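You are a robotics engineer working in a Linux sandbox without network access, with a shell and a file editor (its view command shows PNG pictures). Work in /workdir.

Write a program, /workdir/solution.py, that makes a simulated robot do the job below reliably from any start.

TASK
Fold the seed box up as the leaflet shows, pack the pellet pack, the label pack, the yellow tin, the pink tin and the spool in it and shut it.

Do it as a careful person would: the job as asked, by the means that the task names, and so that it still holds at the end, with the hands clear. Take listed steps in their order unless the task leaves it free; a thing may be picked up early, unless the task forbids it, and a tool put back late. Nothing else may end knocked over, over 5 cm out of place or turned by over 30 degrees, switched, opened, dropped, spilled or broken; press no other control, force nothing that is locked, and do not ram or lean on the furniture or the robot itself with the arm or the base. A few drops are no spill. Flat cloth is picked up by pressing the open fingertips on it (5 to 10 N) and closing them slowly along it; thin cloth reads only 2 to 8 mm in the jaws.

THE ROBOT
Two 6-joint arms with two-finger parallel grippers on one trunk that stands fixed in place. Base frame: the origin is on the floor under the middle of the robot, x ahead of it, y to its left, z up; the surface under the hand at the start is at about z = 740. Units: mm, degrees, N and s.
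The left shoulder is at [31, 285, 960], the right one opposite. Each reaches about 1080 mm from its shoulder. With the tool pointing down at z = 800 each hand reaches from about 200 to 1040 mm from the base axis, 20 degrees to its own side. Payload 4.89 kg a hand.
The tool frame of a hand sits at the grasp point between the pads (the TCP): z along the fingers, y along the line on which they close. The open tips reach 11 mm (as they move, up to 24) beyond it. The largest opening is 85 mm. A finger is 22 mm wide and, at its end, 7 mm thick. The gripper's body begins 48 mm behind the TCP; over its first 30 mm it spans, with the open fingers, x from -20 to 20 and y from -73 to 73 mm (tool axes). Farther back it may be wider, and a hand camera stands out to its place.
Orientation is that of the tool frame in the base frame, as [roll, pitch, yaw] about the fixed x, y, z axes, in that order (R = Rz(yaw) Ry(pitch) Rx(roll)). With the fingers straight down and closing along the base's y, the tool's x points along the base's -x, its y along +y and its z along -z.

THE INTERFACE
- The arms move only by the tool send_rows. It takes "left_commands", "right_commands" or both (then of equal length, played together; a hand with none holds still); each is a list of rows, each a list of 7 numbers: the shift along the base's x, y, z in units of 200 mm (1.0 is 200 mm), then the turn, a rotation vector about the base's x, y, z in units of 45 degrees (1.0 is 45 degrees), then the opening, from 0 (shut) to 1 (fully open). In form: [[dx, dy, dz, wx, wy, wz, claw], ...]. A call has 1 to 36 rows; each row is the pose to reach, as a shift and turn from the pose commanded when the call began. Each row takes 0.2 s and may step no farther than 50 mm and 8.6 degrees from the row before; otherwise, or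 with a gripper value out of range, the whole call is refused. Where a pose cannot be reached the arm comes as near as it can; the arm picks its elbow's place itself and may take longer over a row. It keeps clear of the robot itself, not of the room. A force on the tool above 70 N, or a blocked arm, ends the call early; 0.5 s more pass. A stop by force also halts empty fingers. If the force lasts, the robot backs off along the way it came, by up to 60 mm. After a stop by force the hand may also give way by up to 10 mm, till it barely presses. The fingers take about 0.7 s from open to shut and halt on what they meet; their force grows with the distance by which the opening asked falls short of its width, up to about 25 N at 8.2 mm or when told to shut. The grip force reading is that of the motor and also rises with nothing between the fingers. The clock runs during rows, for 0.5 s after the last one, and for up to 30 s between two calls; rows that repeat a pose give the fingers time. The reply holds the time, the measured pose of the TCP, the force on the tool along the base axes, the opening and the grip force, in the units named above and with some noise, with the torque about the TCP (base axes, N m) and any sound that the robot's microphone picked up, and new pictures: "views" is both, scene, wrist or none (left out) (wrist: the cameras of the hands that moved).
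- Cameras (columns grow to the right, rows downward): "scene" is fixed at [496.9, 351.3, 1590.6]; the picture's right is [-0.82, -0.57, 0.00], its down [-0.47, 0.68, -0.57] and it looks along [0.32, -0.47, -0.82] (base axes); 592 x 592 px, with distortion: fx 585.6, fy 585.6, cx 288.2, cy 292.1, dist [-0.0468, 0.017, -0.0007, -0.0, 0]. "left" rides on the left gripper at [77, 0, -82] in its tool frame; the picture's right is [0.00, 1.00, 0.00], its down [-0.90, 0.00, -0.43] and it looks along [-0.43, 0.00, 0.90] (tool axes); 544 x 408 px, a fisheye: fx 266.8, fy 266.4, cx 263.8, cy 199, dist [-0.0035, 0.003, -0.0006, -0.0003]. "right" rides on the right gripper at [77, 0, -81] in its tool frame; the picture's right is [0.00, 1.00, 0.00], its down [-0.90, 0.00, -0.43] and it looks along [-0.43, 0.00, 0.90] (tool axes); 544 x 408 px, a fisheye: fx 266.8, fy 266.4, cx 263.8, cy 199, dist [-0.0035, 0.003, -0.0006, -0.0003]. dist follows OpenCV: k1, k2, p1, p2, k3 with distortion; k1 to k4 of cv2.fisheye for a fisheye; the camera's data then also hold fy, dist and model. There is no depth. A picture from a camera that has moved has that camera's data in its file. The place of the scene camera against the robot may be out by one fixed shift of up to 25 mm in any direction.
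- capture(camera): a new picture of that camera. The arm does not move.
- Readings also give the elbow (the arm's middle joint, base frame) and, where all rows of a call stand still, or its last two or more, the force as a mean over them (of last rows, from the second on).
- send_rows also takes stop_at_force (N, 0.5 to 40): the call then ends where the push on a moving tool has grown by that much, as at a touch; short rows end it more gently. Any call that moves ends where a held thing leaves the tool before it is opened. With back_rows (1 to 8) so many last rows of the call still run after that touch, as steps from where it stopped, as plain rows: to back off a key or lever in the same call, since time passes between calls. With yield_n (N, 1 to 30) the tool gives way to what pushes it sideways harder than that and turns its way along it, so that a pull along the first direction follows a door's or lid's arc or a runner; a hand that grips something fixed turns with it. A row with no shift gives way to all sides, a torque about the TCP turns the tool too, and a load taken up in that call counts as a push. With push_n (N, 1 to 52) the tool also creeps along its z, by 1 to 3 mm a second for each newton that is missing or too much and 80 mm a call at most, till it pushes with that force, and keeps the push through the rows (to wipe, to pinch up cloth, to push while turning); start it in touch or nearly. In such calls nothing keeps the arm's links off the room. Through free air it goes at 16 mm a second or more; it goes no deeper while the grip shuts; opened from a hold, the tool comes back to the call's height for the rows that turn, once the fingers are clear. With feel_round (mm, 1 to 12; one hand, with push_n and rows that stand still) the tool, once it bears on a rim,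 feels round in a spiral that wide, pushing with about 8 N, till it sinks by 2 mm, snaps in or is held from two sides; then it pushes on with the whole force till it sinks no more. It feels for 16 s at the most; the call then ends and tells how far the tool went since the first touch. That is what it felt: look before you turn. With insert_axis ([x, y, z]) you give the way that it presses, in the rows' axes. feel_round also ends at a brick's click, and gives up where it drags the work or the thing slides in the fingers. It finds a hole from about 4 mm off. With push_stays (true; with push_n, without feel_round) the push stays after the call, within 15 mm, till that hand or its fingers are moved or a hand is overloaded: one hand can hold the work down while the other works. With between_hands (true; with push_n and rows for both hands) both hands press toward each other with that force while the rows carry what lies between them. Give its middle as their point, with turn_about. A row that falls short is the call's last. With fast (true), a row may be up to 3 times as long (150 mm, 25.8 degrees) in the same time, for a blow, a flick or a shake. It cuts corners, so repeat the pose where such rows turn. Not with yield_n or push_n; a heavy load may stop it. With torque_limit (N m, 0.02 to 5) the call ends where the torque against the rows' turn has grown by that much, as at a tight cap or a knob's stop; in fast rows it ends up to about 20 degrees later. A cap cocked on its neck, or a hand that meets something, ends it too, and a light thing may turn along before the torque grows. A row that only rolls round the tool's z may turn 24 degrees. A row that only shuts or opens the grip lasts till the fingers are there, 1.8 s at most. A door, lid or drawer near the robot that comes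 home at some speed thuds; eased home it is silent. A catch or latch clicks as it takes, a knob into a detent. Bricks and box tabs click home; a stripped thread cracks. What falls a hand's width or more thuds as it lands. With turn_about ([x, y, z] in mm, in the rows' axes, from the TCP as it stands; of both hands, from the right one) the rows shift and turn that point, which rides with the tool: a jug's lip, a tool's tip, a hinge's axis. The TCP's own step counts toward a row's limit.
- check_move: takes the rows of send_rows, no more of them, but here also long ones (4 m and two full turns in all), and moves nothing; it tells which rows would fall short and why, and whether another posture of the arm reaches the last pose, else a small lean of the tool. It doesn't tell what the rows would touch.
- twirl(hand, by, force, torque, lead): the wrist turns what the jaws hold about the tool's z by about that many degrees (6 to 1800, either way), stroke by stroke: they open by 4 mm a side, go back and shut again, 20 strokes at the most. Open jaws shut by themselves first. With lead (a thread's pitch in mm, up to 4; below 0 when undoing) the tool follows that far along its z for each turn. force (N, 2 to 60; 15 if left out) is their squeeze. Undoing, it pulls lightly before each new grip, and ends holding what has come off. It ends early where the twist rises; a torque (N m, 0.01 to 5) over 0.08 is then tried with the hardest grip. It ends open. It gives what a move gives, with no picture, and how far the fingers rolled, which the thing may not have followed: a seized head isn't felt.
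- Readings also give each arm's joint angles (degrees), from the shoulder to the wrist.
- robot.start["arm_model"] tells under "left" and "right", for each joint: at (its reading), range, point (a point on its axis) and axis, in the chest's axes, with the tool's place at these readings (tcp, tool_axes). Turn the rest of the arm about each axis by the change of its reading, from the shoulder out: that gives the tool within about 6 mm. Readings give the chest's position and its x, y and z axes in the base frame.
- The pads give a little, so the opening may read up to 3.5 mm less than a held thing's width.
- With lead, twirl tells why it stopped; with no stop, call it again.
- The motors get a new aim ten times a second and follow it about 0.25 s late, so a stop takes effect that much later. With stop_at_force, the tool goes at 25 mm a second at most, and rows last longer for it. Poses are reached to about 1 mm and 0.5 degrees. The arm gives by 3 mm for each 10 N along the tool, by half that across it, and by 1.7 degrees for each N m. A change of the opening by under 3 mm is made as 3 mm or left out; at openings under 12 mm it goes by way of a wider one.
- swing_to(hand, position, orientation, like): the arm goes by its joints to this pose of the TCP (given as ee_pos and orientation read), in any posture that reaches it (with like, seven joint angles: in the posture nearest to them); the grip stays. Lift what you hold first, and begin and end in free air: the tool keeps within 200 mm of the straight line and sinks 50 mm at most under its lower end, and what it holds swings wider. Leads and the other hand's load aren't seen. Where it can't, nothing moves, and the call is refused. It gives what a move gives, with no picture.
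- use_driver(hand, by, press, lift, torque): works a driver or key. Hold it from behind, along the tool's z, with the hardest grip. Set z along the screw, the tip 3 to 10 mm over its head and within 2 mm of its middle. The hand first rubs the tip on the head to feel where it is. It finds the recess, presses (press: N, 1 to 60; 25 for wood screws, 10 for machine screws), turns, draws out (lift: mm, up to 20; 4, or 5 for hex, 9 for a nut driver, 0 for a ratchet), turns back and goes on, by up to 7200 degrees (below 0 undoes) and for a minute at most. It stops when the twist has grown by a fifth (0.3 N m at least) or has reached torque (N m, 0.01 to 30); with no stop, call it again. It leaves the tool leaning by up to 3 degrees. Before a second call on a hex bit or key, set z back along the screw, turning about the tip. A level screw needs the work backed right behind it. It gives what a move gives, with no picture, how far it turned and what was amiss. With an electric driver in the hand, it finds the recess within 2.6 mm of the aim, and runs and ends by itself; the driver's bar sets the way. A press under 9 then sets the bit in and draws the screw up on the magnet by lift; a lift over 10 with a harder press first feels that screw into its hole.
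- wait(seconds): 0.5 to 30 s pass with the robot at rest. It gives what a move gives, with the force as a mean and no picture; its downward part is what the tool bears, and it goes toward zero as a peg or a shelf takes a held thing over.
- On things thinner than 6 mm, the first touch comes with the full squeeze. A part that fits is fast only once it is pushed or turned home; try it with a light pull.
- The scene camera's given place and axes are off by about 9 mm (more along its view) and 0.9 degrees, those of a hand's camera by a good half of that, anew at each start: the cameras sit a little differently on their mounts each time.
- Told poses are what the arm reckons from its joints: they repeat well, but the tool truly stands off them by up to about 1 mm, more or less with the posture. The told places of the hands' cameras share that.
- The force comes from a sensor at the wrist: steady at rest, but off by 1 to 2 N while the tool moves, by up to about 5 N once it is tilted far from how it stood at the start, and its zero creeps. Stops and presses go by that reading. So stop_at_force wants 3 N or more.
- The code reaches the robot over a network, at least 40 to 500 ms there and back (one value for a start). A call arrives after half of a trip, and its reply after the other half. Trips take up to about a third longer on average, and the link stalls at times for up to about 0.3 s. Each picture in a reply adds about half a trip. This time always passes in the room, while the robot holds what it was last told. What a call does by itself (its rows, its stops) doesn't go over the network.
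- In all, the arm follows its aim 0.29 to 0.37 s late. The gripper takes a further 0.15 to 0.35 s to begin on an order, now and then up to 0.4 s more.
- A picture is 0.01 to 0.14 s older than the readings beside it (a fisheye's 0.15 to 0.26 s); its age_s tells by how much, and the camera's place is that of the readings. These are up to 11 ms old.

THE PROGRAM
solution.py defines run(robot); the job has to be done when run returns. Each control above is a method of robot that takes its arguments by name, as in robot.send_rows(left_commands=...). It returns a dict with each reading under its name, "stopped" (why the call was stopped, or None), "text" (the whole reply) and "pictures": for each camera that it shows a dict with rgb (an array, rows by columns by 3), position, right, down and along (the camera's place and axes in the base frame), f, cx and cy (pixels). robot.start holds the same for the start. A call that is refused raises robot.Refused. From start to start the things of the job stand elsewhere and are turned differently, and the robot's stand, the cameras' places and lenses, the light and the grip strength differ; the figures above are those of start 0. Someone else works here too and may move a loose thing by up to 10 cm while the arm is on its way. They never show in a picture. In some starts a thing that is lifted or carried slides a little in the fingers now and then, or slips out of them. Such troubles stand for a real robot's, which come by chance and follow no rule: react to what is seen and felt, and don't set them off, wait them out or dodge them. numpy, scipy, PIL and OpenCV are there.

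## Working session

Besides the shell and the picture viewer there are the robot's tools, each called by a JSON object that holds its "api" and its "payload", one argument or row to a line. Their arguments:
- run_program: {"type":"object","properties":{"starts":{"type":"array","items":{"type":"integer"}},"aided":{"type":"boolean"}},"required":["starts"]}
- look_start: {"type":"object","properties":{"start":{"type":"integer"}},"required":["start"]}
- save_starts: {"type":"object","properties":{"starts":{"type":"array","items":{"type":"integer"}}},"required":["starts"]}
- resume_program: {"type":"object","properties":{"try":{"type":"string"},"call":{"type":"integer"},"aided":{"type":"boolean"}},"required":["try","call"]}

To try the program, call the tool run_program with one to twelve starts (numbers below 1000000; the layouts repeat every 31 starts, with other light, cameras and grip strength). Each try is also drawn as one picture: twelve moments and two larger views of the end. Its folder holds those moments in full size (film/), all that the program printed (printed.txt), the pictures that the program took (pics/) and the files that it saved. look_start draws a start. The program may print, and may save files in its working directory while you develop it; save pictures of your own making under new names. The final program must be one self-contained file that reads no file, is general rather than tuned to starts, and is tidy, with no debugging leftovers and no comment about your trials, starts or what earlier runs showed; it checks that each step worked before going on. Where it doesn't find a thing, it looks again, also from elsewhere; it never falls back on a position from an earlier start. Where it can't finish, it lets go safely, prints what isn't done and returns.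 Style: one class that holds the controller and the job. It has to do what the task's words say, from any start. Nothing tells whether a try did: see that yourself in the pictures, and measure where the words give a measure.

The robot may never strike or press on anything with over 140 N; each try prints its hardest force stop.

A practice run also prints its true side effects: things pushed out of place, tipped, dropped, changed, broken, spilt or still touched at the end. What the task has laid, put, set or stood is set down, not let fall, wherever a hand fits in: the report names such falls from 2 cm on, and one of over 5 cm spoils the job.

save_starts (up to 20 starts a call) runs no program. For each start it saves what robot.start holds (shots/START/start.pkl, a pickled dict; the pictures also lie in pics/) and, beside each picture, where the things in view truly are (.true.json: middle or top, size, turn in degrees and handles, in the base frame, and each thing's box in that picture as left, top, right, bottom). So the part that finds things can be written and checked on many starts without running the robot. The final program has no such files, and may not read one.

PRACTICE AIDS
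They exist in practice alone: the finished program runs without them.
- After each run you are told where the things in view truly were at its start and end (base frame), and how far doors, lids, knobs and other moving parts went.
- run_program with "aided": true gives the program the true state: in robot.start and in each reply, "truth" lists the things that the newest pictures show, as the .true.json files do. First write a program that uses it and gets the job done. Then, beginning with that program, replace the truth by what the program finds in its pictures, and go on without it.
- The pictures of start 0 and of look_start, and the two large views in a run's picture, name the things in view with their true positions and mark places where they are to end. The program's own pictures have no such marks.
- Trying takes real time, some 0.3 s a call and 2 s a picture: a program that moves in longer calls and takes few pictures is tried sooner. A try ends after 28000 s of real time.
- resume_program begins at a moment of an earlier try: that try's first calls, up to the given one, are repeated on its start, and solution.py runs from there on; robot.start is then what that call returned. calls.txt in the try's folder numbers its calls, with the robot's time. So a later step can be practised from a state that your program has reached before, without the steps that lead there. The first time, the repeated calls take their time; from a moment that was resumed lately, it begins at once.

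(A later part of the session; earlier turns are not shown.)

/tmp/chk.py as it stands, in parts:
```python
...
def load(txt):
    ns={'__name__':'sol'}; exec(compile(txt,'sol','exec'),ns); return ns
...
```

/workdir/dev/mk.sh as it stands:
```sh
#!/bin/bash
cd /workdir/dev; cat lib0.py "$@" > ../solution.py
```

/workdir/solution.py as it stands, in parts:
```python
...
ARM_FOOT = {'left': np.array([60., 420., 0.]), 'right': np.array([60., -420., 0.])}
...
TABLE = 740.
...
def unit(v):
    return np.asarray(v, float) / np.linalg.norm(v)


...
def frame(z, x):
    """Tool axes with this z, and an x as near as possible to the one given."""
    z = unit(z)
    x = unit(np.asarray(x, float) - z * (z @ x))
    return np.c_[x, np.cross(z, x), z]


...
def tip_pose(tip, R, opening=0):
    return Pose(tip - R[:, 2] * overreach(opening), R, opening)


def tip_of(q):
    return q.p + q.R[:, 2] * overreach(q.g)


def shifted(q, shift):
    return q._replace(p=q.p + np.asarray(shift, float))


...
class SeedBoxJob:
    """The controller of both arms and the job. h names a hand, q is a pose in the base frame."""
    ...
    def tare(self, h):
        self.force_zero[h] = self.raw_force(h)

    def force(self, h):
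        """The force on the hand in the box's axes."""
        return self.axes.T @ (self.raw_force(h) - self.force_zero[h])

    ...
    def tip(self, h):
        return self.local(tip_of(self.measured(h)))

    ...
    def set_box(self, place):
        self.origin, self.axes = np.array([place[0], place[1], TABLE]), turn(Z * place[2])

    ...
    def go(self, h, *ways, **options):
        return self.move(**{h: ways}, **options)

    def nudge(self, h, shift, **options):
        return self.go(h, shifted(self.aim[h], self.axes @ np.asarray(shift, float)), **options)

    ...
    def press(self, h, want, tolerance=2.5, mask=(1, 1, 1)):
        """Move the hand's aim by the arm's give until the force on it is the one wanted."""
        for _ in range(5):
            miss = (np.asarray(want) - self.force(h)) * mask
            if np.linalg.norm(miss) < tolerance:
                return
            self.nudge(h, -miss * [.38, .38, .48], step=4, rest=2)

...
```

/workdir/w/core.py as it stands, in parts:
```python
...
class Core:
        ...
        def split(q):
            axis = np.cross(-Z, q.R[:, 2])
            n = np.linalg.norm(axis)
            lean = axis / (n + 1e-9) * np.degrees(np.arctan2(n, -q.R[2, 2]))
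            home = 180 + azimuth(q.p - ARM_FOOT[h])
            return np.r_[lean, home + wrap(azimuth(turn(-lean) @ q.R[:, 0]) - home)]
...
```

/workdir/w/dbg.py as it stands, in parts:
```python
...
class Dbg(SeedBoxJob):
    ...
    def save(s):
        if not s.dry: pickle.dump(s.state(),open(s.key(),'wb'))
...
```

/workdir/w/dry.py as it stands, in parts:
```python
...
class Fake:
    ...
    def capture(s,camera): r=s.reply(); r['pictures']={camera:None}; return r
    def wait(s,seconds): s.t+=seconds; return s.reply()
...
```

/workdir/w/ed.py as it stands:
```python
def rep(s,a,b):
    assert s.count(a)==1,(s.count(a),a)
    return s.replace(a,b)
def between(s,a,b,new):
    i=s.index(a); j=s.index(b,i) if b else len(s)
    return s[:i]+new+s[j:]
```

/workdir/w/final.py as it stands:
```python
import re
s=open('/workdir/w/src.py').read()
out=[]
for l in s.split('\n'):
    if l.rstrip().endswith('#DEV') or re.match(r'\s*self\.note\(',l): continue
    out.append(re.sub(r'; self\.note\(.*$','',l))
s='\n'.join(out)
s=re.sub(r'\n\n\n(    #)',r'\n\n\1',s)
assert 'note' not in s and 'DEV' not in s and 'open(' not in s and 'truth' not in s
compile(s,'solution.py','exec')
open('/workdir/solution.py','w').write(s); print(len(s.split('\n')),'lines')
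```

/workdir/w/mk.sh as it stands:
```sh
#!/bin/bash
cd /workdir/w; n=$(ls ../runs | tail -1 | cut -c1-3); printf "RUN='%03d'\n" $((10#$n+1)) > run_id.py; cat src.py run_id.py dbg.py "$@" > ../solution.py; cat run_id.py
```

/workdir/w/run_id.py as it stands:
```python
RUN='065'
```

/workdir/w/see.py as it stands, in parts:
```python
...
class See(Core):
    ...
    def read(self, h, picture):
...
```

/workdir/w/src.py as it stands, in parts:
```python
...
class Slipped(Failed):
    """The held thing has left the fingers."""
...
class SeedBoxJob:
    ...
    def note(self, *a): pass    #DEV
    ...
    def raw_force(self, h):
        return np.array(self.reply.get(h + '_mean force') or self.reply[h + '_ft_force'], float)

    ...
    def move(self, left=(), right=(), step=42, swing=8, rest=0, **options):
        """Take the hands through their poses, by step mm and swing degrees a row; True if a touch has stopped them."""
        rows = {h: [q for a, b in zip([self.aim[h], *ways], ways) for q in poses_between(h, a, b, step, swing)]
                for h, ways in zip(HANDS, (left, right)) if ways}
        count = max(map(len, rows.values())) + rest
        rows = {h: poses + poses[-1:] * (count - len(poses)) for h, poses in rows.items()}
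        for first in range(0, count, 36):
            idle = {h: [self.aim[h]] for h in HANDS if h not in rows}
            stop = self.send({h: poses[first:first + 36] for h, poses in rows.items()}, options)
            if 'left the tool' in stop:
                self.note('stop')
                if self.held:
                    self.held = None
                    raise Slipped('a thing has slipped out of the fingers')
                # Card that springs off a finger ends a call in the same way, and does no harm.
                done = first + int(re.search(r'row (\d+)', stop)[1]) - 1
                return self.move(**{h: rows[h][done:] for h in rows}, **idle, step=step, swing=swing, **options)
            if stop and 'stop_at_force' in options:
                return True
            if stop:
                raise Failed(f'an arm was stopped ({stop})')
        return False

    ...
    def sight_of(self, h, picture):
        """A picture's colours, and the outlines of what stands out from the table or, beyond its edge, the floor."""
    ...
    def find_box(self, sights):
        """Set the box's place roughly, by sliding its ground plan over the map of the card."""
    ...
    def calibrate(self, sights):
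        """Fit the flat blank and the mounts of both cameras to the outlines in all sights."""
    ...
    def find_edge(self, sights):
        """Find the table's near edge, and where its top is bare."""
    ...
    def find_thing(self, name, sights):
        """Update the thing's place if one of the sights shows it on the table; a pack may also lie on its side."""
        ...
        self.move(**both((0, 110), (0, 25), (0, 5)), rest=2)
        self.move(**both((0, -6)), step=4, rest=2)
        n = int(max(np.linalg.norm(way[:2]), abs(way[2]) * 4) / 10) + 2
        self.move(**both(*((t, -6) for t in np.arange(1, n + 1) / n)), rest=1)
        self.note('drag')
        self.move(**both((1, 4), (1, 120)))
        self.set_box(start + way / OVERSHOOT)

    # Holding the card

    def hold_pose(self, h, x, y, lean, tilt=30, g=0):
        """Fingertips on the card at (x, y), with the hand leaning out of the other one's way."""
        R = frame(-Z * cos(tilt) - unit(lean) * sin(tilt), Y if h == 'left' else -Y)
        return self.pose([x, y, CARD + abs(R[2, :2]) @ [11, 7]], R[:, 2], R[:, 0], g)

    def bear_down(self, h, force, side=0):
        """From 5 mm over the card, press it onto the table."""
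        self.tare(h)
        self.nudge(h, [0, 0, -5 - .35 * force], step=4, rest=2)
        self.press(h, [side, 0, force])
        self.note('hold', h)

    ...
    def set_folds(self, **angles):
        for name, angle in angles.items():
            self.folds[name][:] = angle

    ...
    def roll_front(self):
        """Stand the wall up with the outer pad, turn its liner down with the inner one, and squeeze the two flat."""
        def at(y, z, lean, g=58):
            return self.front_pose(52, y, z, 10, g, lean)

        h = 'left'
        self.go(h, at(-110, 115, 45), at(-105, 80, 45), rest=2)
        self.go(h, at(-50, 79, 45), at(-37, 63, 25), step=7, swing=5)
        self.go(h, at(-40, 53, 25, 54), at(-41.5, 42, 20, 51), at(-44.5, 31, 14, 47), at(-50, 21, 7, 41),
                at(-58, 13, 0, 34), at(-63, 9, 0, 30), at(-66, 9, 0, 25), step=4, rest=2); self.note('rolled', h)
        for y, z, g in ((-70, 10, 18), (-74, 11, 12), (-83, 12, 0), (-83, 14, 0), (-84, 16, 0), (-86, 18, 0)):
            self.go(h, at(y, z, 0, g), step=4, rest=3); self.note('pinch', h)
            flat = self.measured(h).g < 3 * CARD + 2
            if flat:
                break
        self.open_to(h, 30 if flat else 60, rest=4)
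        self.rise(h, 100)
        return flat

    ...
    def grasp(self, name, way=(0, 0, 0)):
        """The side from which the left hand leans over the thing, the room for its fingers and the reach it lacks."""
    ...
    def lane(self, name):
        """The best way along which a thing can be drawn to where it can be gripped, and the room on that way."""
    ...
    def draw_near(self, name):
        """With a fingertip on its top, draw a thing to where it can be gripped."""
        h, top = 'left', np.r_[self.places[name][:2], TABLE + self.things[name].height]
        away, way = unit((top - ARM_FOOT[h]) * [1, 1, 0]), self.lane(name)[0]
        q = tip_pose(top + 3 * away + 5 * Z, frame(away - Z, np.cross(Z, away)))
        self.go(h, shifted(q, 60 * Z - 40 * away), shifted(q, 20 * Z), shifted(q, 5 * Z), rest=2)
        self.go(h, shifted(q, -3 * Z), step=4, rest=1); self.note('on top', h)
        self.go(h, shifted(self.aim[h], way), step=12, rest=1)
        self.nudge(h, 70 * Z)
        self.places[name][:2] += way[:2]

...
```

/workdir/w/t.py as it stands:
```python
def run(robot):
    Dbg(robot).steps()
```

View /workdir/runs/065_start122/film.png

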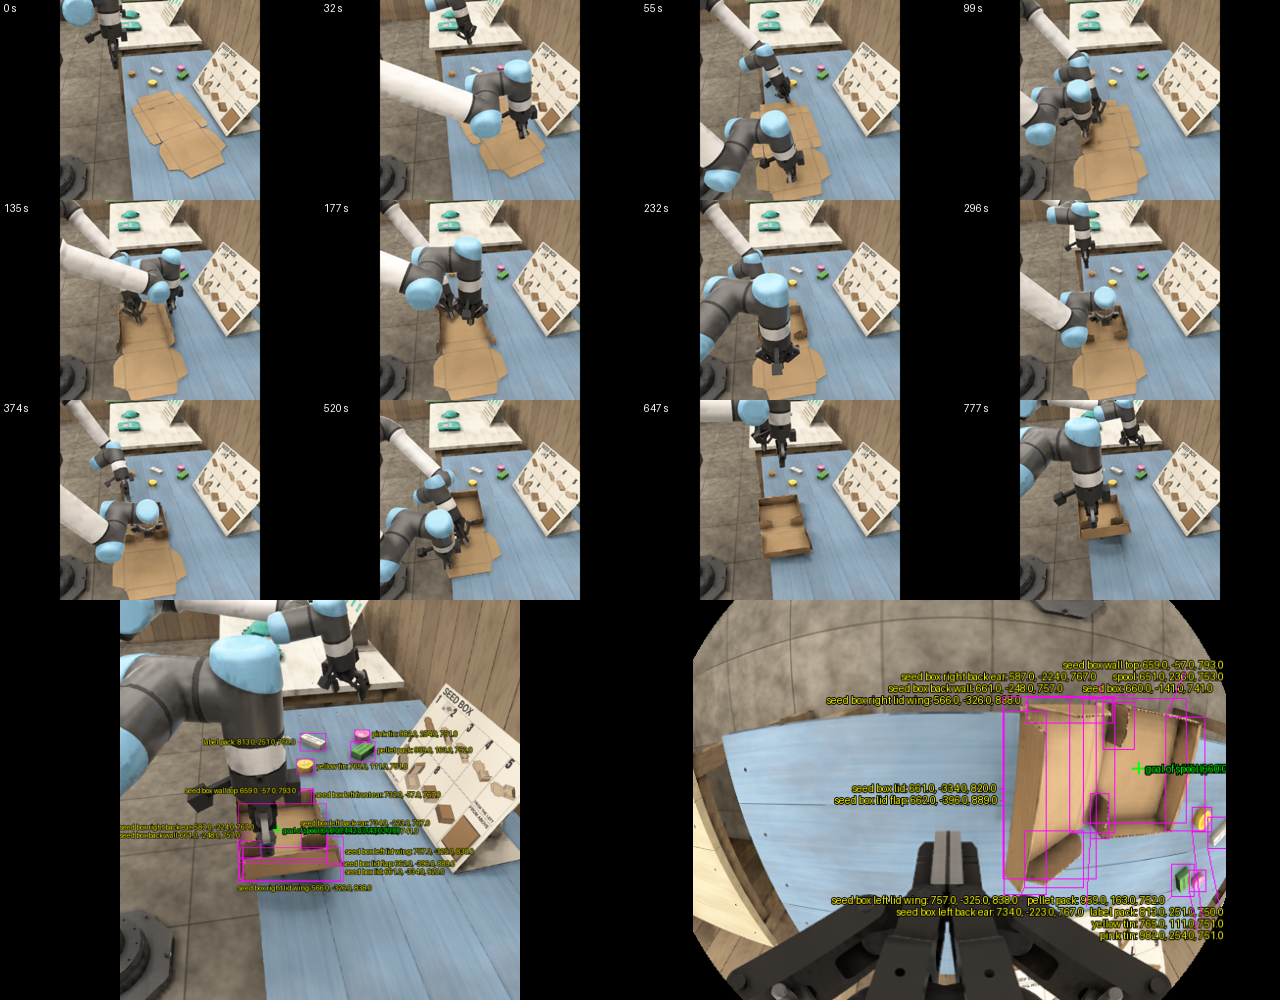

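```bash
cd /workdir/w; grep -B2 -A4 'on top' log/05[2-9]_*.txt | grep -v 'look ' | cut -c1-200 | head -90; ls ../runs/065_start122/pics | tail -20; ls ../runs/065_start122
```

```text
log/053_244.txt-#290 thing t=749 label pack 0.84 [923.3  97.6  78.5] err [ 0.3  2.6 -0.5]
log/053_244.txt:#292 on top t=754 | L [-264.8 -234.    22.8] e[0.4 0.1 0.8] F[-1.  -0.   2.7] g0.0
log/053_244.txt-#296 thing t=760 label pack 0.87 [871.6 140.6  77.7] err [ 0.6  2.6 -0.3]
log/053_244.txt-#299 gripped t=767 | L [-209.4 -274.7    7.5] e[ 0.5 -0.   0.3] F[-0.4 -0.  -0.3] g29.1
log/053_244.txt-#302 >>  stopped in row 11 (left hand): the force on the tool changed by as muc
--
log/053_352.txt-#239 thing t=604 pellet pack 0.93 [976.6 113.5 122.3] err [ 0.6 -1.5  0.3]
log/053_352.txt:#241 on top t=610 | L [-316.1 -252.6   27.4] e[ 0.8 -0.1  1.5] F[ 1.3 -0.7  1.8] g0.0
log/053_352.txt-#245 thing t=617 pellet pack 0.95 [952.9 132.3 122.5] err [-0.1 -0.7  0.5]
log/053_352.txt-#247 thing t=619 pellet pack 0.98 [952.9 132.6 122.4] err [-0.1 -0.4  0.4]
log/053_352.txt:#249 on top t=624 | L [-292.4 -271.1   27.2] e[1.  0.5 1.2] F[ 0.8 -1.6  1. ] g0.0
log/053_352.txt-#253 thing t=630 pellet pack 1.00 [940.9 137.  122.5] err [-0.1 -1.  -0.5]
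log/053_352.txt-#255 thing t=632 pellet pack 1.01 [941.1 137.  122.5] err [ 0.1 -1.  -0.5]
--
log/053_457.txt-#253 thing t=686 label pack 0.85 [942.4  36.2  32.5] err [ 1.4  1.2 -0.5]
log/053_457.txt:#255 on top t=694 | L [-284.3 -174.7   23.2] e[0.7 0.1 1.3] F[0.3 0.3 0.5] g0.0
log/053_457.txt-#259 thing t=704 label pack 0.95 [880.1  64.1  33.9] err [ 1.1  1.1 -0.1]
log/053_457.txt-#262 gripped t=712 | L [-223.  -205.5    7.9] e[-0.2  0.4  0.6] F[0.7 0.1 1.9] g29.7
log/053_457.txt-#265 >>  stopped in row 11 (left hand): the force on the tool changed by as muc
--
log/053_457.txt-#281 thing t=753 spool 1.06 [987.3 126.2  -2. ] err [ 1.3 -0.8  0. ]
log/053_457.txt:#283 on top t=761 | L [-329.7 -264.5   29.3] e[0.4 0.3 1.3] F[0.3 0.4 0.4] g0.0
log/053_457.txt-#287 thing t=769 spool 1.08 [939.5 141.5   0.5] err [ 1.5 -0.5  0. ]
log/053_457.txt-#290 gripped t=775 | L [-283.3 -280.     6.4] e[-0.  -0.   0.1] F[0.6 0.6 0.5] g43.6
log/053_457.txt-#293 >>  stopped in row 11 (left hand): the force on the tool changed by as muc
--
log/053_493.txt-#225 thing t=604 pellet pack 0.90 [907.3 217.9  81.6] err [ 1.3  1.9 -0.4]
log/053_493.txt:#227 on top t=608 | L [-197.2 -354.3   27.1] e[ 1.1 -0.5  1.1] F[ 1.4 -2.9  3.5] g0.0
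log/053_493.txt-#231 thing t=614 pellet pack 0.96 [879.6 225.   82.1] err [0.6 2.  0.1]
log/053_493.txt-#234 gripped t=621 | L [-166.5 -358.5    6.8] e[ 0.7 -0.8  0.3] F[-0.2  1.1  0.2] g39.7
log/053_493.txt-#237 >>  stopped in row 11 (left hand): the force on the tool changed by as muc
--
log/053_493.txt-#253 thing t=663 yellow tin 1.02 [983.8  22.2  -3.6] err [-0.2  0.2 -0. ]
log/053_493.txt:#255 on top t=670 | L [-274.1 -157.9   25.2] e[ 0.8 -0.3  1.2] F[ 1.3 -2.2  3.3] g0.0
log/053_493.txt-#259 thing t=678 yellow tin 1.04 [897.8  -3.5  -0.9] err [-0.2  0.5 -0. ]
log/053_493.txt-#262 gripped t=685 | L [-189.4 -131.     5.6] e[ 0.4  0.  -0. ] F[ 0.7 -0.4  0.8] g50.0
log/053_493.txt-#265 >>  stopped in row 11 (left hand): the force on the tool changed by as muc
--
log/053_649.txt-#248 thing t=628 pellet pack 0.95 [960.3  47.5  69.7] err [0.3 0.5 0.7]
log/053_649.txt:#250 on top t=633 | L [-298.9 -187.8   27.8] e[0.4 0.3 1.8] F[-0.3 -1.2  2.9] g0.0
log/053_649.txt-#254 thing t=640 pellet pack 0.95 [846.8  94.3  67.8] err [ 0.8  0.3 -0.2]
log/053_649.txt-#257 gripped t=645 | L [-180.4 -231.4    6.5] e[0.8 0.1 0.1] F[-0.6  0.3  0.4] g39.2
log/053_649.txt-#260 >>  stopped in row 11 (left hand): the force on the tool changed by as muc
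--
log/053_793.txt-#270 thing t=710 pellet pack 0.76 [936.5  63.1  68.6] err [0.5 2.1 1.6]
log/053_793.txt:#272 on top t=715 | L [-277.8 -199.6   27.3] e[-0.1  0.   1.3] F[ 0.5 -0.3  0.9] g0.0
log/053_793.txt-#276 thing t=722 pellet pack 0.91 [842.7 102.7  67.4] err [2.7 2.7 0.4]
log/053_793.txt-#279 gripped t=734 | L [-182.2 -243.3    7.1] e[0.3 0.4 0.6] F[ 1.1  0.2 -0.6] g39.2
log/053_793.txt-#282 >>  stopped in row 11 (left hand): the force on the tool changed by as muc
--
log/053_890.txt-#304 thing t=729 spool 1.05 [1042.9  199.1    2.8] err [ 4.9 -1.9 -0. ]
log/053_890.txt:#306 on top t=735 | L [-379.7 -341.7   30.5] e[ 0.2 -0.4  2.5] F[1.  0.5 4.4] g0.0
log/053_890.txt-#310 thing t=743 spool 1.10 [973.2 214.2   6.4] err [ 3.2 -1.8 -0. ]
log/053_890.txt-#313 gripped t=749 | L [-310.6 -355.7    6. ] e[ 0.4 -0.2 -0.4] F[ 0.4 -0.1  0.9] g44.1
log/053_890.txt-#316 >>  stopped in row 8 (left hand): the force on the tool changed by as much
--
log/059_293.txt-#259 thing t=714 pellet pack 0.96 [960.   48.1  68.7] err [ 0.   1.1 -0.3] 
log/059_293.txt:#261 on top t=723 | L [-306.1 -185.3   27.9] e[-0.4  0.6  1.9] F[-1.7  0.5  4.2] g0.0
log/059_293.txt-#265 thing t=732 pellet pack 0.88 [799.2  -4.3  68. ] err [-0.8 -1.3 -0. ] 
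log/059_293.txt-#268 gripped t=738 | L [-140.2 -132.5    6.7] e[-0.2  0.6  0.2] F[ 0.7 -0.5  0.6] g39.2
log/059_293.txt-#271 >>  stopped in row 11 (left hand): the force on the tool changed by as muc
--
log/059_330.txt-#274 thing t=790 label pack 0.96 [937.2 283.8  94.1] err [ 0.2 -3.2  0.1] 
log/059_330.txt:#276 on top t=796 | L [-283.1 -422.4   23.1] e[0.1 0.2 1.2] F[-1.2 -0.8  4.2] g0.0
log/059_330.txt-#280 thing t=802 label pack 0.95 [910.3 287.9  95.6] err [ 0.3 -3.1 -0.4] 
log/059_330.txt-#283 gripped t=809 | L [-254.1 -423.6    7.6] e[-0.2  0.3  0.3] F[ 0.5  0.3 -0.1] g29.1
log/059_330.txt-#284 >>  stopped in row 14 (left hand): the held thing left the tool; the comma
--
log/059_408.txt-#306 thing t=742 label pack 0.86 [923.6  93.3  78.3] err [ 0.6 -1.7 -0.7] 
log/059_408.txt:#308 on top t=746 | L [-268.5 -230.6   23. ] e[ 0.6 -0.2  1.1] F[ 0.5 -1.   2.3] g0.0
log/059_408.txt-#312 thing t=752 label pack 0.84 [857.   94.4  78.7] err [ 1.  -1.6 -0.3] 
log/059_408.txt-#315 gripped t=758 | L [-198.5 -230.2    6.9] e[ 0.5  0.  -0.4] F[-0.1 -0.   0.7] g29.2
log/059_408.txt-#318 >>  stopped in row 11 (left hand): the force on the tool changed by as muc
--
log/059_784.txt-#265 thing t=681 pellet pack 0.96 [935.1  60.9  66.9] err [-0.9 -0.1 -0.1] 
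log/059_784.txt:#267 on top t=690 | L [-277.5 -198.6   27.9] e[0.6 0.1 1.9] F[ 1.2 -0.7  1.7] g0.0
log/059_784.txt-#271 thing t=703 pellet pack 0.99 [906.2 265.   67.6] err [-0.8 -1.   0.6] 
log/059_784.txt-#274 gripped t=710 | L [-249.8 -407.8    7.5] e[-0.2  0.1  1. ] F[-1.8 -0.1 -1.7] g39.2
log/059_784.txt-#277 >>  stopped in row 11 (left hand): the force on the tool changed by as muc
--
log/059_998.txt-#274 thing t=689 label pack 0.86 [941.7  36.7  32.2] err [ 0.7  1.7 -0.8] 
log/059_998.txt:#276 on top t=697 | L [-286.1 -175.1   23.1] e[ 0.2 -0.3  1.1] F[ 0.1 -1.3  3.1] g0.0
log/059_998.txt-#280 thing t=706 label pack 0.94 [880.5  62.8  33.1] err [-0.5  1.8  0.1] 
log/059_998.txt-#283 gripped t=712 | L [-225.9 -204.4    7.8] e[-0.5  0.   0.5] F[ 0.7 -1.  -0.8] g29.0
log/059_998.txt-#286 >>  stopped in row 11 (left hand): the force on the tool changed by as muc
--
log/059_998.txt-#313 thing t=769 spool 1.07 [986.2 127.4  -4.9] err [0.2 0.4 0. ] 
log/059_998.txt:#315 on top t=776 | L [-331.6 -265.6   29.2] e[-0.2 -0.   1.2] F[-0.4 -2.   2.8] g0.0
log/059_998.txt-#319 thing t=783 spool 1.07 [937.9 143.1  -0.7] err [0.9 1.1 0. ] 
log/059_998.txt-#322 gripped t=789 | L [-283.6 -281.3    6.6] e[ 0.4 -0.1  0.3] F[ 0.7 -1.   0.1] g43.6
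279_right.json
279_right.png
293_right.json
293_right.png
297_left.json
297_left.png
303_left.json
303_left.png
305_left.json
305_left.png
312_left.json
312_left.png
314_left.json
314_left.png
320_left.json
320_left.png
322_left.json
322_left.png
329_left.json
329_left.png
calls.txt
film
film.png
pics
printed.txt
solution.py
```

```bash
cd /workdir/runs; python - <<'EOF'
from PIL import Image
import glob
rows=[]
for d in ('065_start122','065_start96'):
    fs=sorted(glob.glob(d+'/pics/*_left.png'))[-8:]; print(fs); rows.append([fs[0],fs[1],fs[2],fs[-1]])
W=Image.new('RGB',(544*4,408*2))
for j,r in enumerate(rows):
    for i,f in enumerate(r): W.paste(Image.open(f),(544*i,408*j))
W.resize((1632,612)).save('/tmp/m.png')
EOF
```

```text
['065_start122/pics/297_left.png', '065_start122/pics/303_left.png', '065_start122/pics/305_left.png', '065_start122/pics/312_left.png', '065_start122/pics/314_left.png', '065_start122/pics/320_left.png', '065_start122/pics/322_left.png', '065_start122/pics/329_left.png']
['065_start96/pics/302_left.png', '065_start96/pics/309_left.png', '065_start96/pics/311_left.png', '065_start96/pics/317_left.png', '065_start96/pics/319_left.png', '065_start96/pics/325_left.png', '065_start96/pics/327_left.png', '065_start96/pics/334_left.png']
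```

View /tmp/m.png

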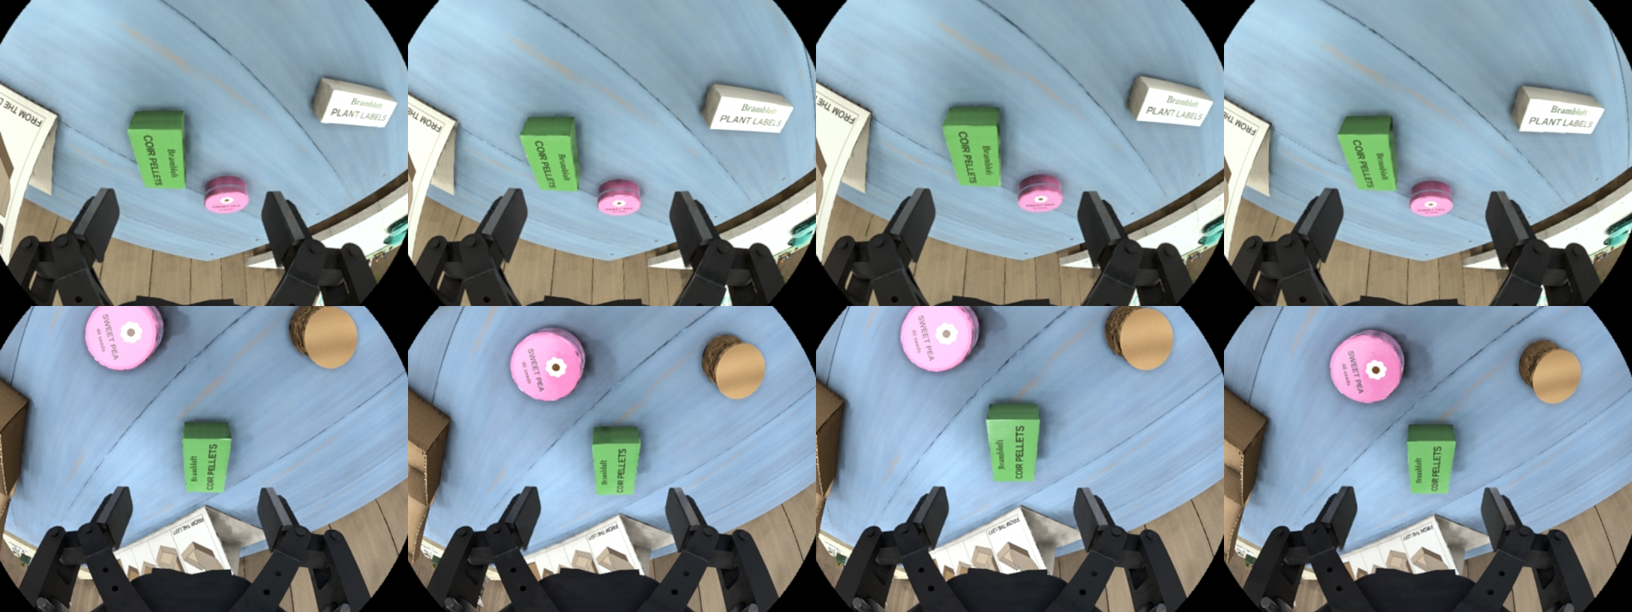

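```bash
cd /workdir/w; cp ../solution.py final_065.py; cat > t3.py <<'EOF'
def run(robot):
    s=SeedBoxJob(robot); s.set_box([660,-141,180]); h='left'
    def where():
        T=robot.capture(camera='left')['truth']
        return [np.array([*t['centre'][:2],t['yaw']]) for t in T if t['name']=='pellet pack'][0]
    for want in (None,6,10,None):
        p=where(); top=np.r_[p[:2],TABLE+24]; away=unit((top-ARM_FOOT[h])*[1,1,0])
        q=tip_pose(top+3*away+5*Z,frame(away-Z,np.cross(Z,away)))
        s.go(h,shifted(q,60*Z-40*away),shifted(q,20*Z),shifted(q,5*Z),rest=2); s.tare(h)
        s.go(h,shifted(q,-3*Z),step=4,rest=2)
        if want: s.press(h,want*Z,1.2,mask=Z)
        rep=lambda t: print(want,t,'tip',s.tip(h)[2].round(1),'aim',(tip_of(s.aim[h])[2]-TABLE).round(1),'F up/away',s.force(h)[2].round(1),(s.axes@s.force(h)@away).round(1))
        rep('down')
        for i in range(2):
            s.go(h,shifted(s.aim[h],-15*away),step=12,rest=2); rep('drawn')
        s.nudge(h,70*Z,rest=2)
        print(want,'moved',(where()-p).round(1))
EOF
./mk.sh t3.py
```

```text
RUN='066'
```

{"api": "resume_program", "payload": {
  "try": "065_start122",
  "call": 252,
  "aided": true
}}

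```text
start 122: the program ran to its end; ended at 742 s after 31 calls; force stops 0; side effects: none; picture: runs/066_start122/film.png
truly, at the start (base frame, mm): seed box middle [799.0, -173.0, 741.0], turned -165.0 degrees; pellet pack middle [968.0, 160.0, 752.0], turned 40.0 degrees; seed box inside top [800.0, -175.0, 743.0], turned -165.0 degrees; label pack middle [813.0, 251.0, 750.0], turned 131.0 degrees; yellow tin middle [765.0, 111.0, 751.0], turned 8.0 degrees; pink tin middle [982.0, 254.0, 751.0], turned 135.0 degrees; spool middle [651.0, 236.0, 753.0], turned 144.0 degrees; seed box right front ear middle [647.0, -97.0, 741.0], turned to -0.0 degrees (shut 90.0, open 0.0); seed box right side middle [676.0, -206.0, 741.0], turned to 0.0 degrees (shut 90.0, open 0.0); seed box right back ear middle [706.0, -314.0, 741.0], turned to 0.0 degrees (shut 90.0, open 0.0); seed box front wall middle [770.0, -65.0, 741.0], turned to -0.0 degrees (shut 90.0, open 0.0); seed box wall top middle [762.0, -37.0, 741.0], turned to -0.0 degrees (shut 90.0, open 0.0); seed box inner wall middle [755.0, -9.0, 741.0], turned to -0.0 degrees (shut 90.0, open 0.0); seed box back wall middle [828.0, -281.0, 741.0], turned to -0.0 degrees (shut 90.0, open 0.0); seed box right lid wing middle [744.0, -418.0, 741.0], turned to 0.0 degrees (shut 90.0, open 0.0)
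truly, at the end (base frame, mm): seed box middle [660.0, -141.0, 741.0], turned -180.0 degrees; pellet pack middle [857.0, 192.0, 752.0], turned 38.0 degrees; seed box inside top [660.0, -142.0, 743.0], turned -180.0 degrees; label pack middle [813.0, 251.0, 750.0], turned 131.0 degrees; yellow tin middle [765.0, 111.0, 751.0], turned 8.0 degrees; pink tin middle [982.0, 254.0, 751.0], turned 135.0 degrees; spool middle [651.0, 236.0, 753.0], turned 144.0 degrees; seed box lid flap middle [662.0, -396.0, 889.0], turned to 65.2 degrees (shut 90.0, open 0.0); seed box right lid wing middle [566.0, -326.0, 838.0], turned to 94.3 degrees (shut 90.0, open 0.0); seed box lid middle [661.0, -334.0, 820.0], turned to -0.1 degrees (shut 90.0, open 0.0); seed box left lid wing middle [757.0, -325.0, 838.0], turned to 94.9 degrees (shut 90.0, open 0.0); seed box left front ear middle [732.0, -57.0, 767.0], turned to 89.6 degrees (shut 90.0, open 0.0); seed box wall top middle [659.0, -57.0, 793.0], turned to 89.0 degrees (shut 90.0, open 0.0); seed box front wall middle [659.0, -54.0, 767.0], turned to 89.4 degrees (shut 90.0, open 0.0); seed box inner wall middle [659.0, -61.0, 768.0], turned to 90.2 degrees (shut 90.0, open 0.0); seed box back wall middle [661.0, -248.0, 757.0], turned to 36.3 degrees (shut 90.0, open 0.0)
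truly, parts that move: seed box right front ear turns from 90 (shut) to 0 (open) degrees: -0 at the start, -47.6 to 164 on the way, 89.6 at the end; seed box right side turns from 90 (shut) to 0 (open) degrees: 0 at the start, 0 to 151.8 on the way, 89.2 at the end; seed box right back ear turns from 90 (shut) to 0 (open) degrees: 0 at the start, -47.5 to 168.4 on the way, 90.2 at the end; seed box front wall turns from 90 (shut) to 0 (open) degrees: -0 at the start, -0 to 90.5 on the way, 89.4 at the end; seed box wall top turns from 90 (shut) to 0 (open) degrees: -0 at the start, -0 to 98.1 on the way, 89 at the end; seed box inner wall turns from 90 (shut) to 0 (open) degrees: -0 at the start, -0 to 109.7 on the way, 90.2 at the end; seed box back wall turns from 90 (shut) to 0 (open) degrees: -0 at the start, -0.1 to 36.3 on the way, 36.3 at the end; seed box right lid wing turns from 90 (shut) to 0 (open) degrees: 0 at the start, 0 to 162 on the way, 94.3 at the end
None down tip 26.8 aim 26.0 F up/away 1.5 0.3
None drawn tip 26.9 aim 26.0 F up/away 2.9 1.0
None drawn tip 26.7 aim 26.0 F up/away 3.1 1.3
None moved [-27.   8.   0.]
6 down tip 26.7 aim 23.9 F up/away 5.6 -0.5
6 drawn tip 26.8 aim 23.9 F up/away 4.8 2.1
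6 drawn tip 26.7 aim 23.9 F up/away 5.0 2.2
6 moved [-28.   8.   0.]
10 down tip 26.9 aim 21.4 F up/away 8.8 -1.4
10 drawn tip 26.7 aim 21.4 F up/away 8.9 2.7
10 drawn tip 26.7 aim 21.4 F up/away 8.1 2.1
10 moved [-28.   8.   0.]
None down tip 26.9 aim 26.0 F up/away 2.1 0.4
None drawn tip 26.7 aim 26.0 F up/away 2.6 1.2
None drawn tip 27.0 aim 26.0 F up/away 2.9 1.4
None moved [-28.   8.  -2.]
```

```bash
cd /workdir/w; cat ../runs/065_start122/pics/297_left.json | head -c 600; echo; cat > /tmp/chk2.py <<'EOF'
import glob,pickle,numpy as np,json,sys
from PIL import Image
np.set_printoptions(precision=1,suppress=True)
ns={'__name__':'sol'}; exec(compile(open('/workdir/w/src.py').read(),'sol','exec'),ns)
class R: start=pickle.load(open('/workdir/shots/0/start.pkl','rb'))
def pic(f):
    d=json.load(open(f[:-4]+'.json')); d['rgb']=np.array(Image.open(f).convert('RGB')); return ('left' if 'left' in f else 'right'),d
for run in ('065_start122','065_start96'):
    fs=[f for f in sorted(glob.glob(f'/workdir/runs/{run}/pics/*.png')) if 'scene' not in f and '/000_' not in f]
    j=ns['SeedBoxJob'](R); j.note=lambda *a: print('  ',*a[1:]) if a[0]=='thing' and a[1]=='pellet pack' else None
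    S=[j.sight_of(*pic(f)) for f in fs[:6]]
    print(run,j.find_box(S) and j.calibrate(S) and j.find_edge(S))
    for n in ns['THINGS']: j.find_thing(n,S)
    j.set_box([660,-141,180]); j.set_folds(side=89,front=89,rim=88,liner=91,back=36)
    for f in fs[-8:]:
        j.find_thing('pellet pack',[j.sight_of(*pic(f))]); print('      lane',j.lane('pellet pack'),j.grasp('pellet pack')[1:])
EOF
python /tmp/chk2.py
```

```text
{"position": [848.0, 97.3, 877.5], "right": [-0.6339, 0.7734, -0.0016], "down": [0.5422, 0.4459, 0.7122], "along": [0.5514, 0.4506, -0.702], "f": 266.8, "cx": 263.8, "cy": 199.0, "fy": 266.4, "dist": [-0.0035, 0.003, -0.0006, -0.0003], "model": "fisheye", "age_s": 0.172}
065_start122 True
   pellet pack 1.0209973973919815 [969.3 159.4  39.2] Thing(colour='green', length=75, width=40, height=24, slot=(44, -27))
   pellet pack 0.9853528826238497 [970.1 162.7  39.6] Thing(colour='green', length=75, width=40, height=24, slot=(44, -27))
      lane (array([-48.1,  13.6,   0. ]), 15) (15, np.float64(32.16164123977603))
   pellet pack 0.982535051589495 [968.4 163.3  39.4] Thing(colour='green', length=75, width=40, height=24, slot=(44, -27))
      lane (array([-48.1,  13.6,   0. ]), 15) (15, np.float64(30.14090657960196))
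   pellet pack 0.9937025246476865 [968.4 163.1  39.4] Thing(colour='green', length=75, width=40, height=24, slot=(44, -27))
      lane (array([-48.1,  13.6,   0. ]), 15) (15, np.float64(30.246536590505002))
   pellet pack 0.9770664730089202 [966.7 163.7  39.5] Thing(colour='green', length=75, width=40, height=24, slot=(44, -27))
      lane (array([-48.1,  13.6,   0. ]), 15) (15, np.float64(28.448577601021043))
   pellet pack 0.996897043840909 [966.3 163.8  39.4] Thing(colour='green', length=75, width=40, height=24, slot=(44, -27))
      lane (array([-48.1,  13.6,   0. ]), 15) (15, np.float64(27.910955817870672))
   pellet pack 0.9853664616956507 [965.1 164.1  39.4] Thing(colour='green', length=75, width=40, height=24, slot=(44, -27))
      lane (array([-48.1,  13.6,   0. ]), 15) (15, np.float64(26.797763019257445))
   pellet pack 0.998877210676419 [964.8 164.3  39.3] Thing(colour='green', length=75, width=40, height=24, slot=(44, -27))
      lane (array([-48.1,  13.6,   0. ]), 15) (15, np.float64(26.326034555238152))
   pellet pack 0.9645859095512072 [960.8 165.5  39.6] Thing(colour='green', length=75, width=40, height=24, slot=(44, -27))
      lane (array([-48.1,  13.6,   0. ]), 15) (15, np.float64(22.44779686122274))
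065_start96 True
   pellet pack 0.9666745919803209 [944.3  17.1 134.1] Thing(colour='green', length=75, width=40, height=24, slot=(44, -27))
   pellet pack 0.9982492880436018 [945.5  16.7 134. ] Thing(colour='green', length=75, width=40, height=24, slot=(44, -27))
      lane (array([-45.5,  20.7,   0. ]), 15) (15, np.float64(23.987456526437086))
   pellet pack 0.9442774962422553 [926.6  25.6 134.4] Thing(colour='green', length=75, width=40, height=24, slot=(44, -27))
      lane (array([-27.3,  12.4,   0. ]), 15) (15, np.float64(2.903388848826239))
   pellet pack 0.9801810723538057 [926.3  26.1 134.5] Thing(colour='green', length=75, width=40, height=24, slot=(44, -27))
      lane (array([-27.3,  12.4,   0. ]), 15) (15, np.float64(2.350922739092425))
   pellet pack 0.9473816780846338 [925.1  26.5 134.6] Thing(colour='green', length=75, width=40, height=24, slot=(44, -27))
      lane (array([-27.3,  12.4,   0. ]), 15) (15, np.float64(1.0667686188492098))
   pellet pack 0.9905196974463698 [925.   26.7 134.6] Thing(colour='green', length=75, width=40, height=24, slot=(44, -27))
      lane (array([-27.3,  12.4,   0. ]), 15) (15, np.float64(0.8594845167593803))
   pellet pack 0.9495065653455903 [924.8  26.6 134.8] Thing(colour='green', length=75, width=40, height=24, slot=(44, -27))
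      lane (array([-27.3,  12.4,   0. ]), 15) (15, np.float64(0.6163752627543317))
   pellet pack 1.0031736660741375 [924.6  26.7 134.7] Thing(colour='green', length=75, width=40, height=24, slot=(44, -27))
      lane (array([-27.3,  12.4,   0. ]), 15) (15, np.float64(0.4760825401156126))
   pellet pack 0.9413504567494605 [921.9  27.7 134.6] Thing(colour='green', length=75, width=40, height=24, slot=(44, -27))
      lane (array([-21.4,  21. ,   0. ]), 15) (15, np.float64(-2.4311966656873665))
```

```bash
cd /workdir/w; cat > t3.py <<'EOF'
def run(robot):
    s=SeedBoxJob(robot); s.set_box([660,-141,180]); h='left'
    s.reply=robot.wait(seconds=1); z=s.tip(h)[2]; f=s.raw_force(h)
    s.nudge(h,10*Z,rest=3); print('pressed: tip z',z.round(2),'force',(f-s.raw_force(h)).round(1),'| 10 mm up: tip z',s.tip(h)[2].round(2))
EOF
./mk.sh t3.py
```

```text
RUN='067'
```

{"api": "resume_program", "payload": {
  "try": "065_start122",
  "call": 254,
  "aided": true
}}

```text
start 122: the program ran to its end; ended at 707 s after 2 calls; force stops 0; side effects: none; picture: runs/067_start122/film.png
truly, at the start (base frame, mm): seed box middle [799.0, -173.0, 741.0], turned -165.0 degrees; pellet pack middle [968.0, 160.0, 752.0], turned 40.0 degrees; seed box inside top [800.0, -175.0, 743.0], turned -165.0 degrees; label pack middle [813.0, 251.0, 750.0], turned 131.0 degrees; yellow tin middle [765.0, 111.0, 751.0], turned 8.0 degrees; pink tin middle [982.0, 254.0, 751.0], turned 135.0 degrees; spool middle [651.0, 236.0, 753.0], turned 144.0 degrees; seed box right front ear middle [647.0, -97.0, 741.0], turned to -0.0 degrees (shut 90.0, open 0.0); seed box right side middle [676.0, -206.0, 741.0], turned to 0.0 degrees (shut 90.0, open 0.0); seed box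 right back ear middle [706.0, -314.0, 741.0], turned to 0.0 degrees (shut 90.0, open 0.0); seed box front wall middle [770.0, -65.0, 741.0], turned to -0.0 degrees (shut 90.0, open 0.0); seed box wall top middle [762.0, -37.0, 741.0], turned to -0.0 degrees (shut 90.0, open 0.0); seed box inner wall middle [755.0, -9.0, 741.0], turned to -0.0 degrees (shut 90.0, open 0.0); seed box back wall middle [828.0, -281.0, 741.0], turned to -0.0 degrees (shut 90.0, open 0.0); seed box right lid wing middle [744.0, -418.0, 741.0], turned to 0.0 degrees (shut 90.0, open 0.0)
truly, at the end (base frame, mm): seed box middle [660.0, -141.0, 741.0], turned -180.0 degrees; pellet pack middle [968.0, 160.0, 752.0], turned 40.0 degrees; seed box inside top [660.0, -142.0, 743.0], turned -180.0 degrees; label pack middle [813.0, 251.0, 750.0], turned 131.0 degrees; yellow tin middle [765.0, 111.0, 751.0], turned 8.0 degrees; pink tin middle [982.0, 254.0, 751.0], turned 135.0 degrees; spool middle [651.0, 236.0, 753.0], turned 144.0 degrees; seed box lid flap middle [662.0, -396.0, 889.0], turned to 65.2 degrees (shut 90.0, open 0.0); seed box right lid wing middle [566.0, -326.0, 838.0], turned to 94.3 degrees (shut 90.0, open 0.0); seed box lid middle [661.0, -334.0, 820.0], turned to -0.1 degrees (shut 90.0, open 0.0); seed box left lid wing middle [757.0, -325.0, 838.0], turned to 94.9 degrees (shut 90.0, open 0.0); seed box left front ear middle [732.0, -57.0, 767.0], turned to 89.6 degrees (shut 90.0, open 0.0); seed box back wall middle [661.0, -248.0, 757.0], turned to 36.3 degrees (shut 90.0, open 0.0); seed box right back ear middle [587.0, -224.0, 767.0], turned to 90.2 degrees (shut 90.0, open 0.0); leaflet middle [1109.0, -143.0, 873.0], turned -86.0 degrees; seed box left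 back ear middle [734.0, -223.0, 767.0], turned to 90.0 degrees (shut 90.0, open 0.0)
truly, parts that move: seed box right front ear turns from 90 (shut) to 0 (open) degrees: -0 at the start, -0 to -0 on the way, -0 at the end; seed box right side turns from 90 (shut) to 0 (open) degrees: 0 at the start, 0 to 0 on the way, 0 at the end; seed box right back ear turns from 90 (shut) to 0 (open) degrees: 0 at the start, 0 to 90.2 on the way, 90.2 at the end; seed box front wall turns from 90 (shut) to 0 (open) degrees: -0 at the start, -0 to -0 on the way, -0 at the end; seed box wall top turns from 90 (shut) to 0 (open) degrees: -0 at the start, -0 to 89 on the way, 89 at the end; seed box inner wall turns from 90 (shut) to 0 (open) degrees: -0 at the start, -0 to -0 on the way, -0 at the end; seed box back wall turns from 90 (shut) to 0 (open) degrees: -0 at the start, -0 to 36.3 on the way, 36.3 at the end; seed box right lid wing turns from 90 (shut) to 0 (open) degrees: 0 at the start, 0 to 94.3 on the way, 94.3 at the end
pressed: tip z 27.5 force [0.1 0.  0.8] | 10 mm up: tip z 37.0
```

```bash
cd /workdir/w; cat > /tmp/e.py <<'EOF'
from ed import *
s=open('src.py').read()
s=rep(s,"""        q = tip_pose(top + 3 * away + 5 * Z, frame(away - Z, np.cross(Z, away)))
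        self.go(h, shifted(q, 60 * Z - 40 * away), shifted(q, 20 * Z), shifted(q, 5 * Z), rest=2)
        self.go(h, shifted(q, -3 * Z), step=4, rest=1); self.note('on top', h)
""","""        q = tip_pose(top + 3 * away + 2 * Z, frame(away - Z, np.cross(Z, away)))
        self.go(h, shifted(q, 63 * Z - 40 * away), shifted(q, 20 * Z), shifted(q, 5 * Z), rest=2)
        self.bear_down(h, 8)
""")
s=rep(s,'"""From 5 mm over the card, press it onto the table."""','"""From 5 mm over the card or a thing, press it onto the table."""')
s=rep(s,"    # Holding the card\n","    # Holding down\n")
s=rep(s,"""        h = 'left'
        for _ in range(8):""","""        h = 'left'
        for _ in range(10):""")
open('src.py','w').write(s)
EOF
PYTHONPATH=. python /tmp/e.py; ls ../runs/065_start98/film; cat > ends.py <<'EOF'
import sys,glob
from PIL import Image,ImageDraw
ds=sorted(d for r in sys.argv[1:] for d in glob.glob(f'/workdir/runs/{r}_start*'))
n=len(ds); c=min(n,5) if n<=10 else 6; rows=(n+c-1)//c; S=300
W=Image.new('RGB',(S*c,S*2*rows))
for i,d in enumerate(ds):
    x,y=S*(i%c),2*S*(i//c)
    W.paste(Image.open(sorted(glob.glob(d+'/pics/*_right.png'))[-3]).crop((130,0,538,408)).resize((S,S)),(x,y))
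    im=Image.open(sorted(glob.glob(d+'/film/*'))[-1]); w,h=im.size
    W.paste(im.crop((int(.15*w),int(.25*h),int(.85*w),int(.95*h))).resize((S,S)),(x,y+S))
    ImageDraw.Draw(W).text((x+4,y+4),d.split('/')[-1],fill='yellow')
W.save('/tmp/m.png')
EOF
python ends.py 065
```

```text
00_0s.png
01_44s.png
02_68s.png
03_114s.png
04_144s.png
05_218s.png
06_280s.png
07_393s.png
08_493s.png
09_694s.png
10_812s.png
11_919s.png
```

View /tmp/m.png

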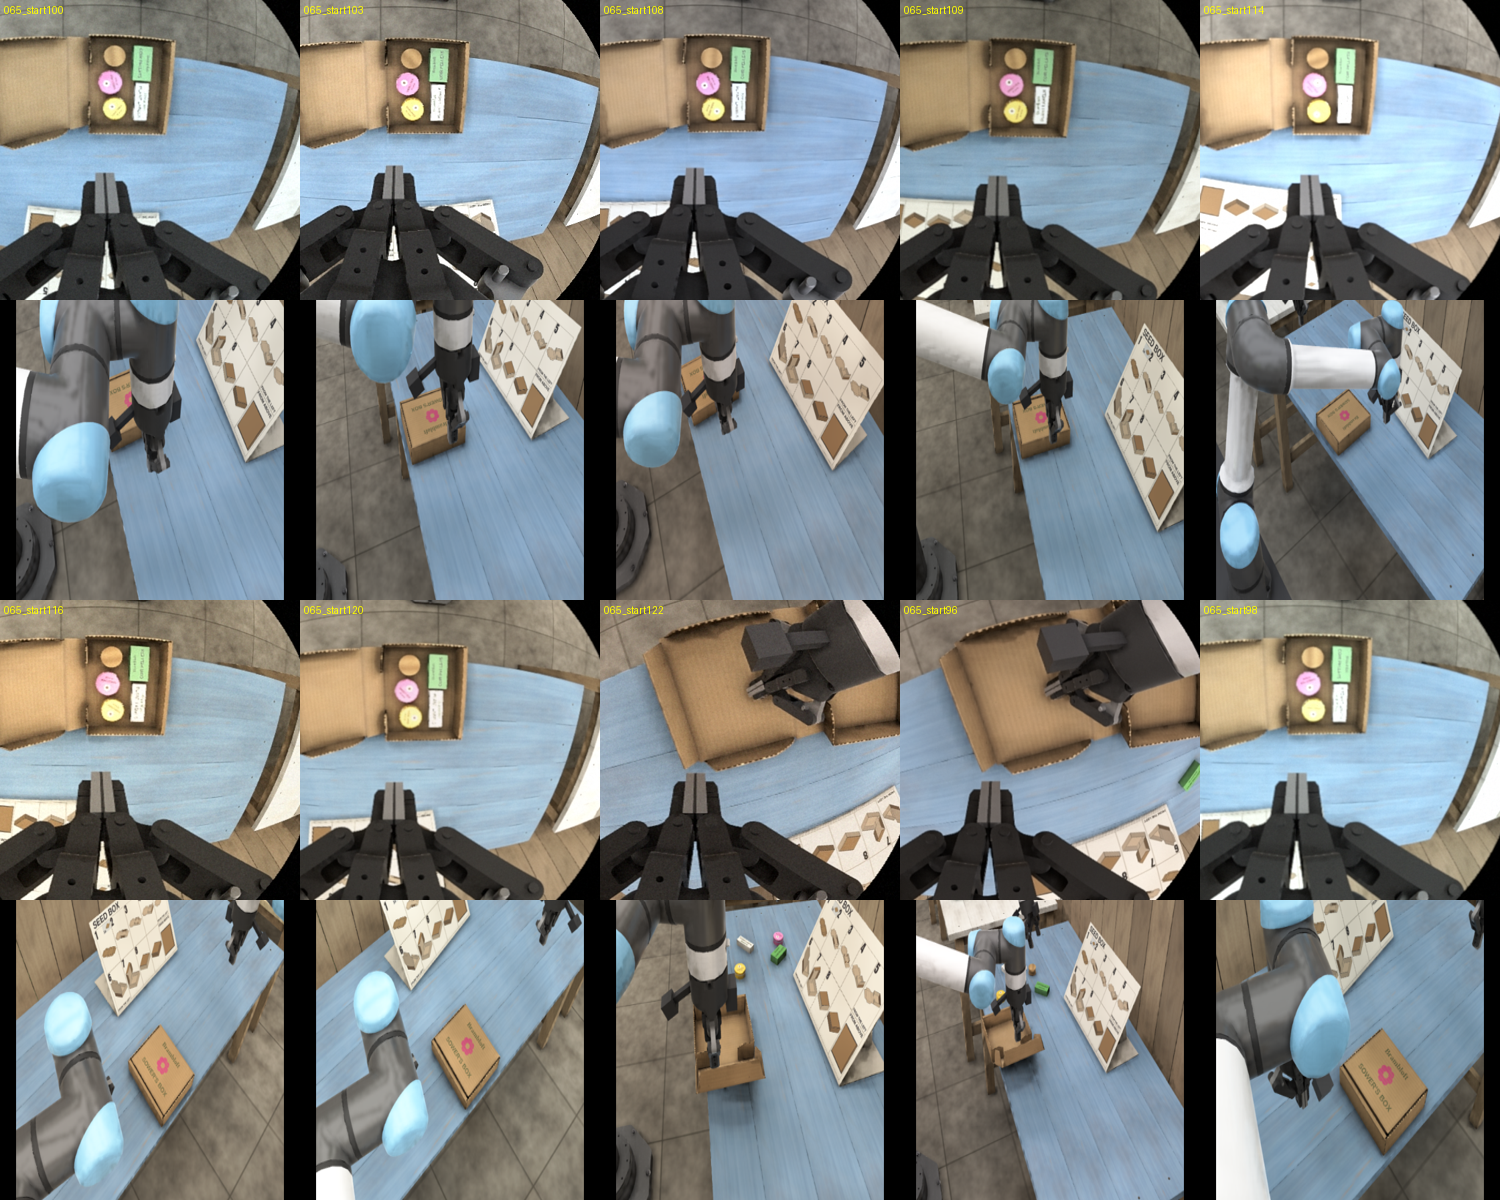

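```bash
cd /workdir/w; cat > /tmp/e.py <<'EOF'
from ed import *
s=open('src.py').read()
s=rep(s,"""                    self.held = None
                    raise Slipped('a thing has slipped out of the fingers')
""","""                    print(f'The {self.held} has slipped out of the fingers.')
                    self.held = None
                    raise Slipped('a thing has slipped')
""")
open('src.py','w').write(s)
EOF
PYTHONPATH=. python /tmp/e.py; ./mk.sh t.py; OMP_NUM_THREADS=1 N=2 python dry.py L 3 29 21 23 6 | cut -c1-260; python final.py
```

```text
RUN='068'
3: 310 calls 890s [-133   -2  -16] r15 draw pel 50 r15 pel r15 lab r15 yel r15 pin r15 spo
29: 310 calls 895s [-153  -64  -17] r15 draw pel 50 r15 pel r15 lab r15 yel r15 pin r15 spo
21: 310 calls 896s [-111   -2   26] r15 pel r15 draw lab 110 r15 lab r15 yel r15 pin r15 spo
23: 310 calls 891s [-127   43   31] r15 pel r15 draw lab 130 r15 lab r15 yel r15 pin r15 spo
6: 315 calls 905s [-106  -12   20] r15 draw pel 150 r15 pel r15 draw lab 30 r15 lab r15 yel r15 pin r15 spo
1386 lines
```

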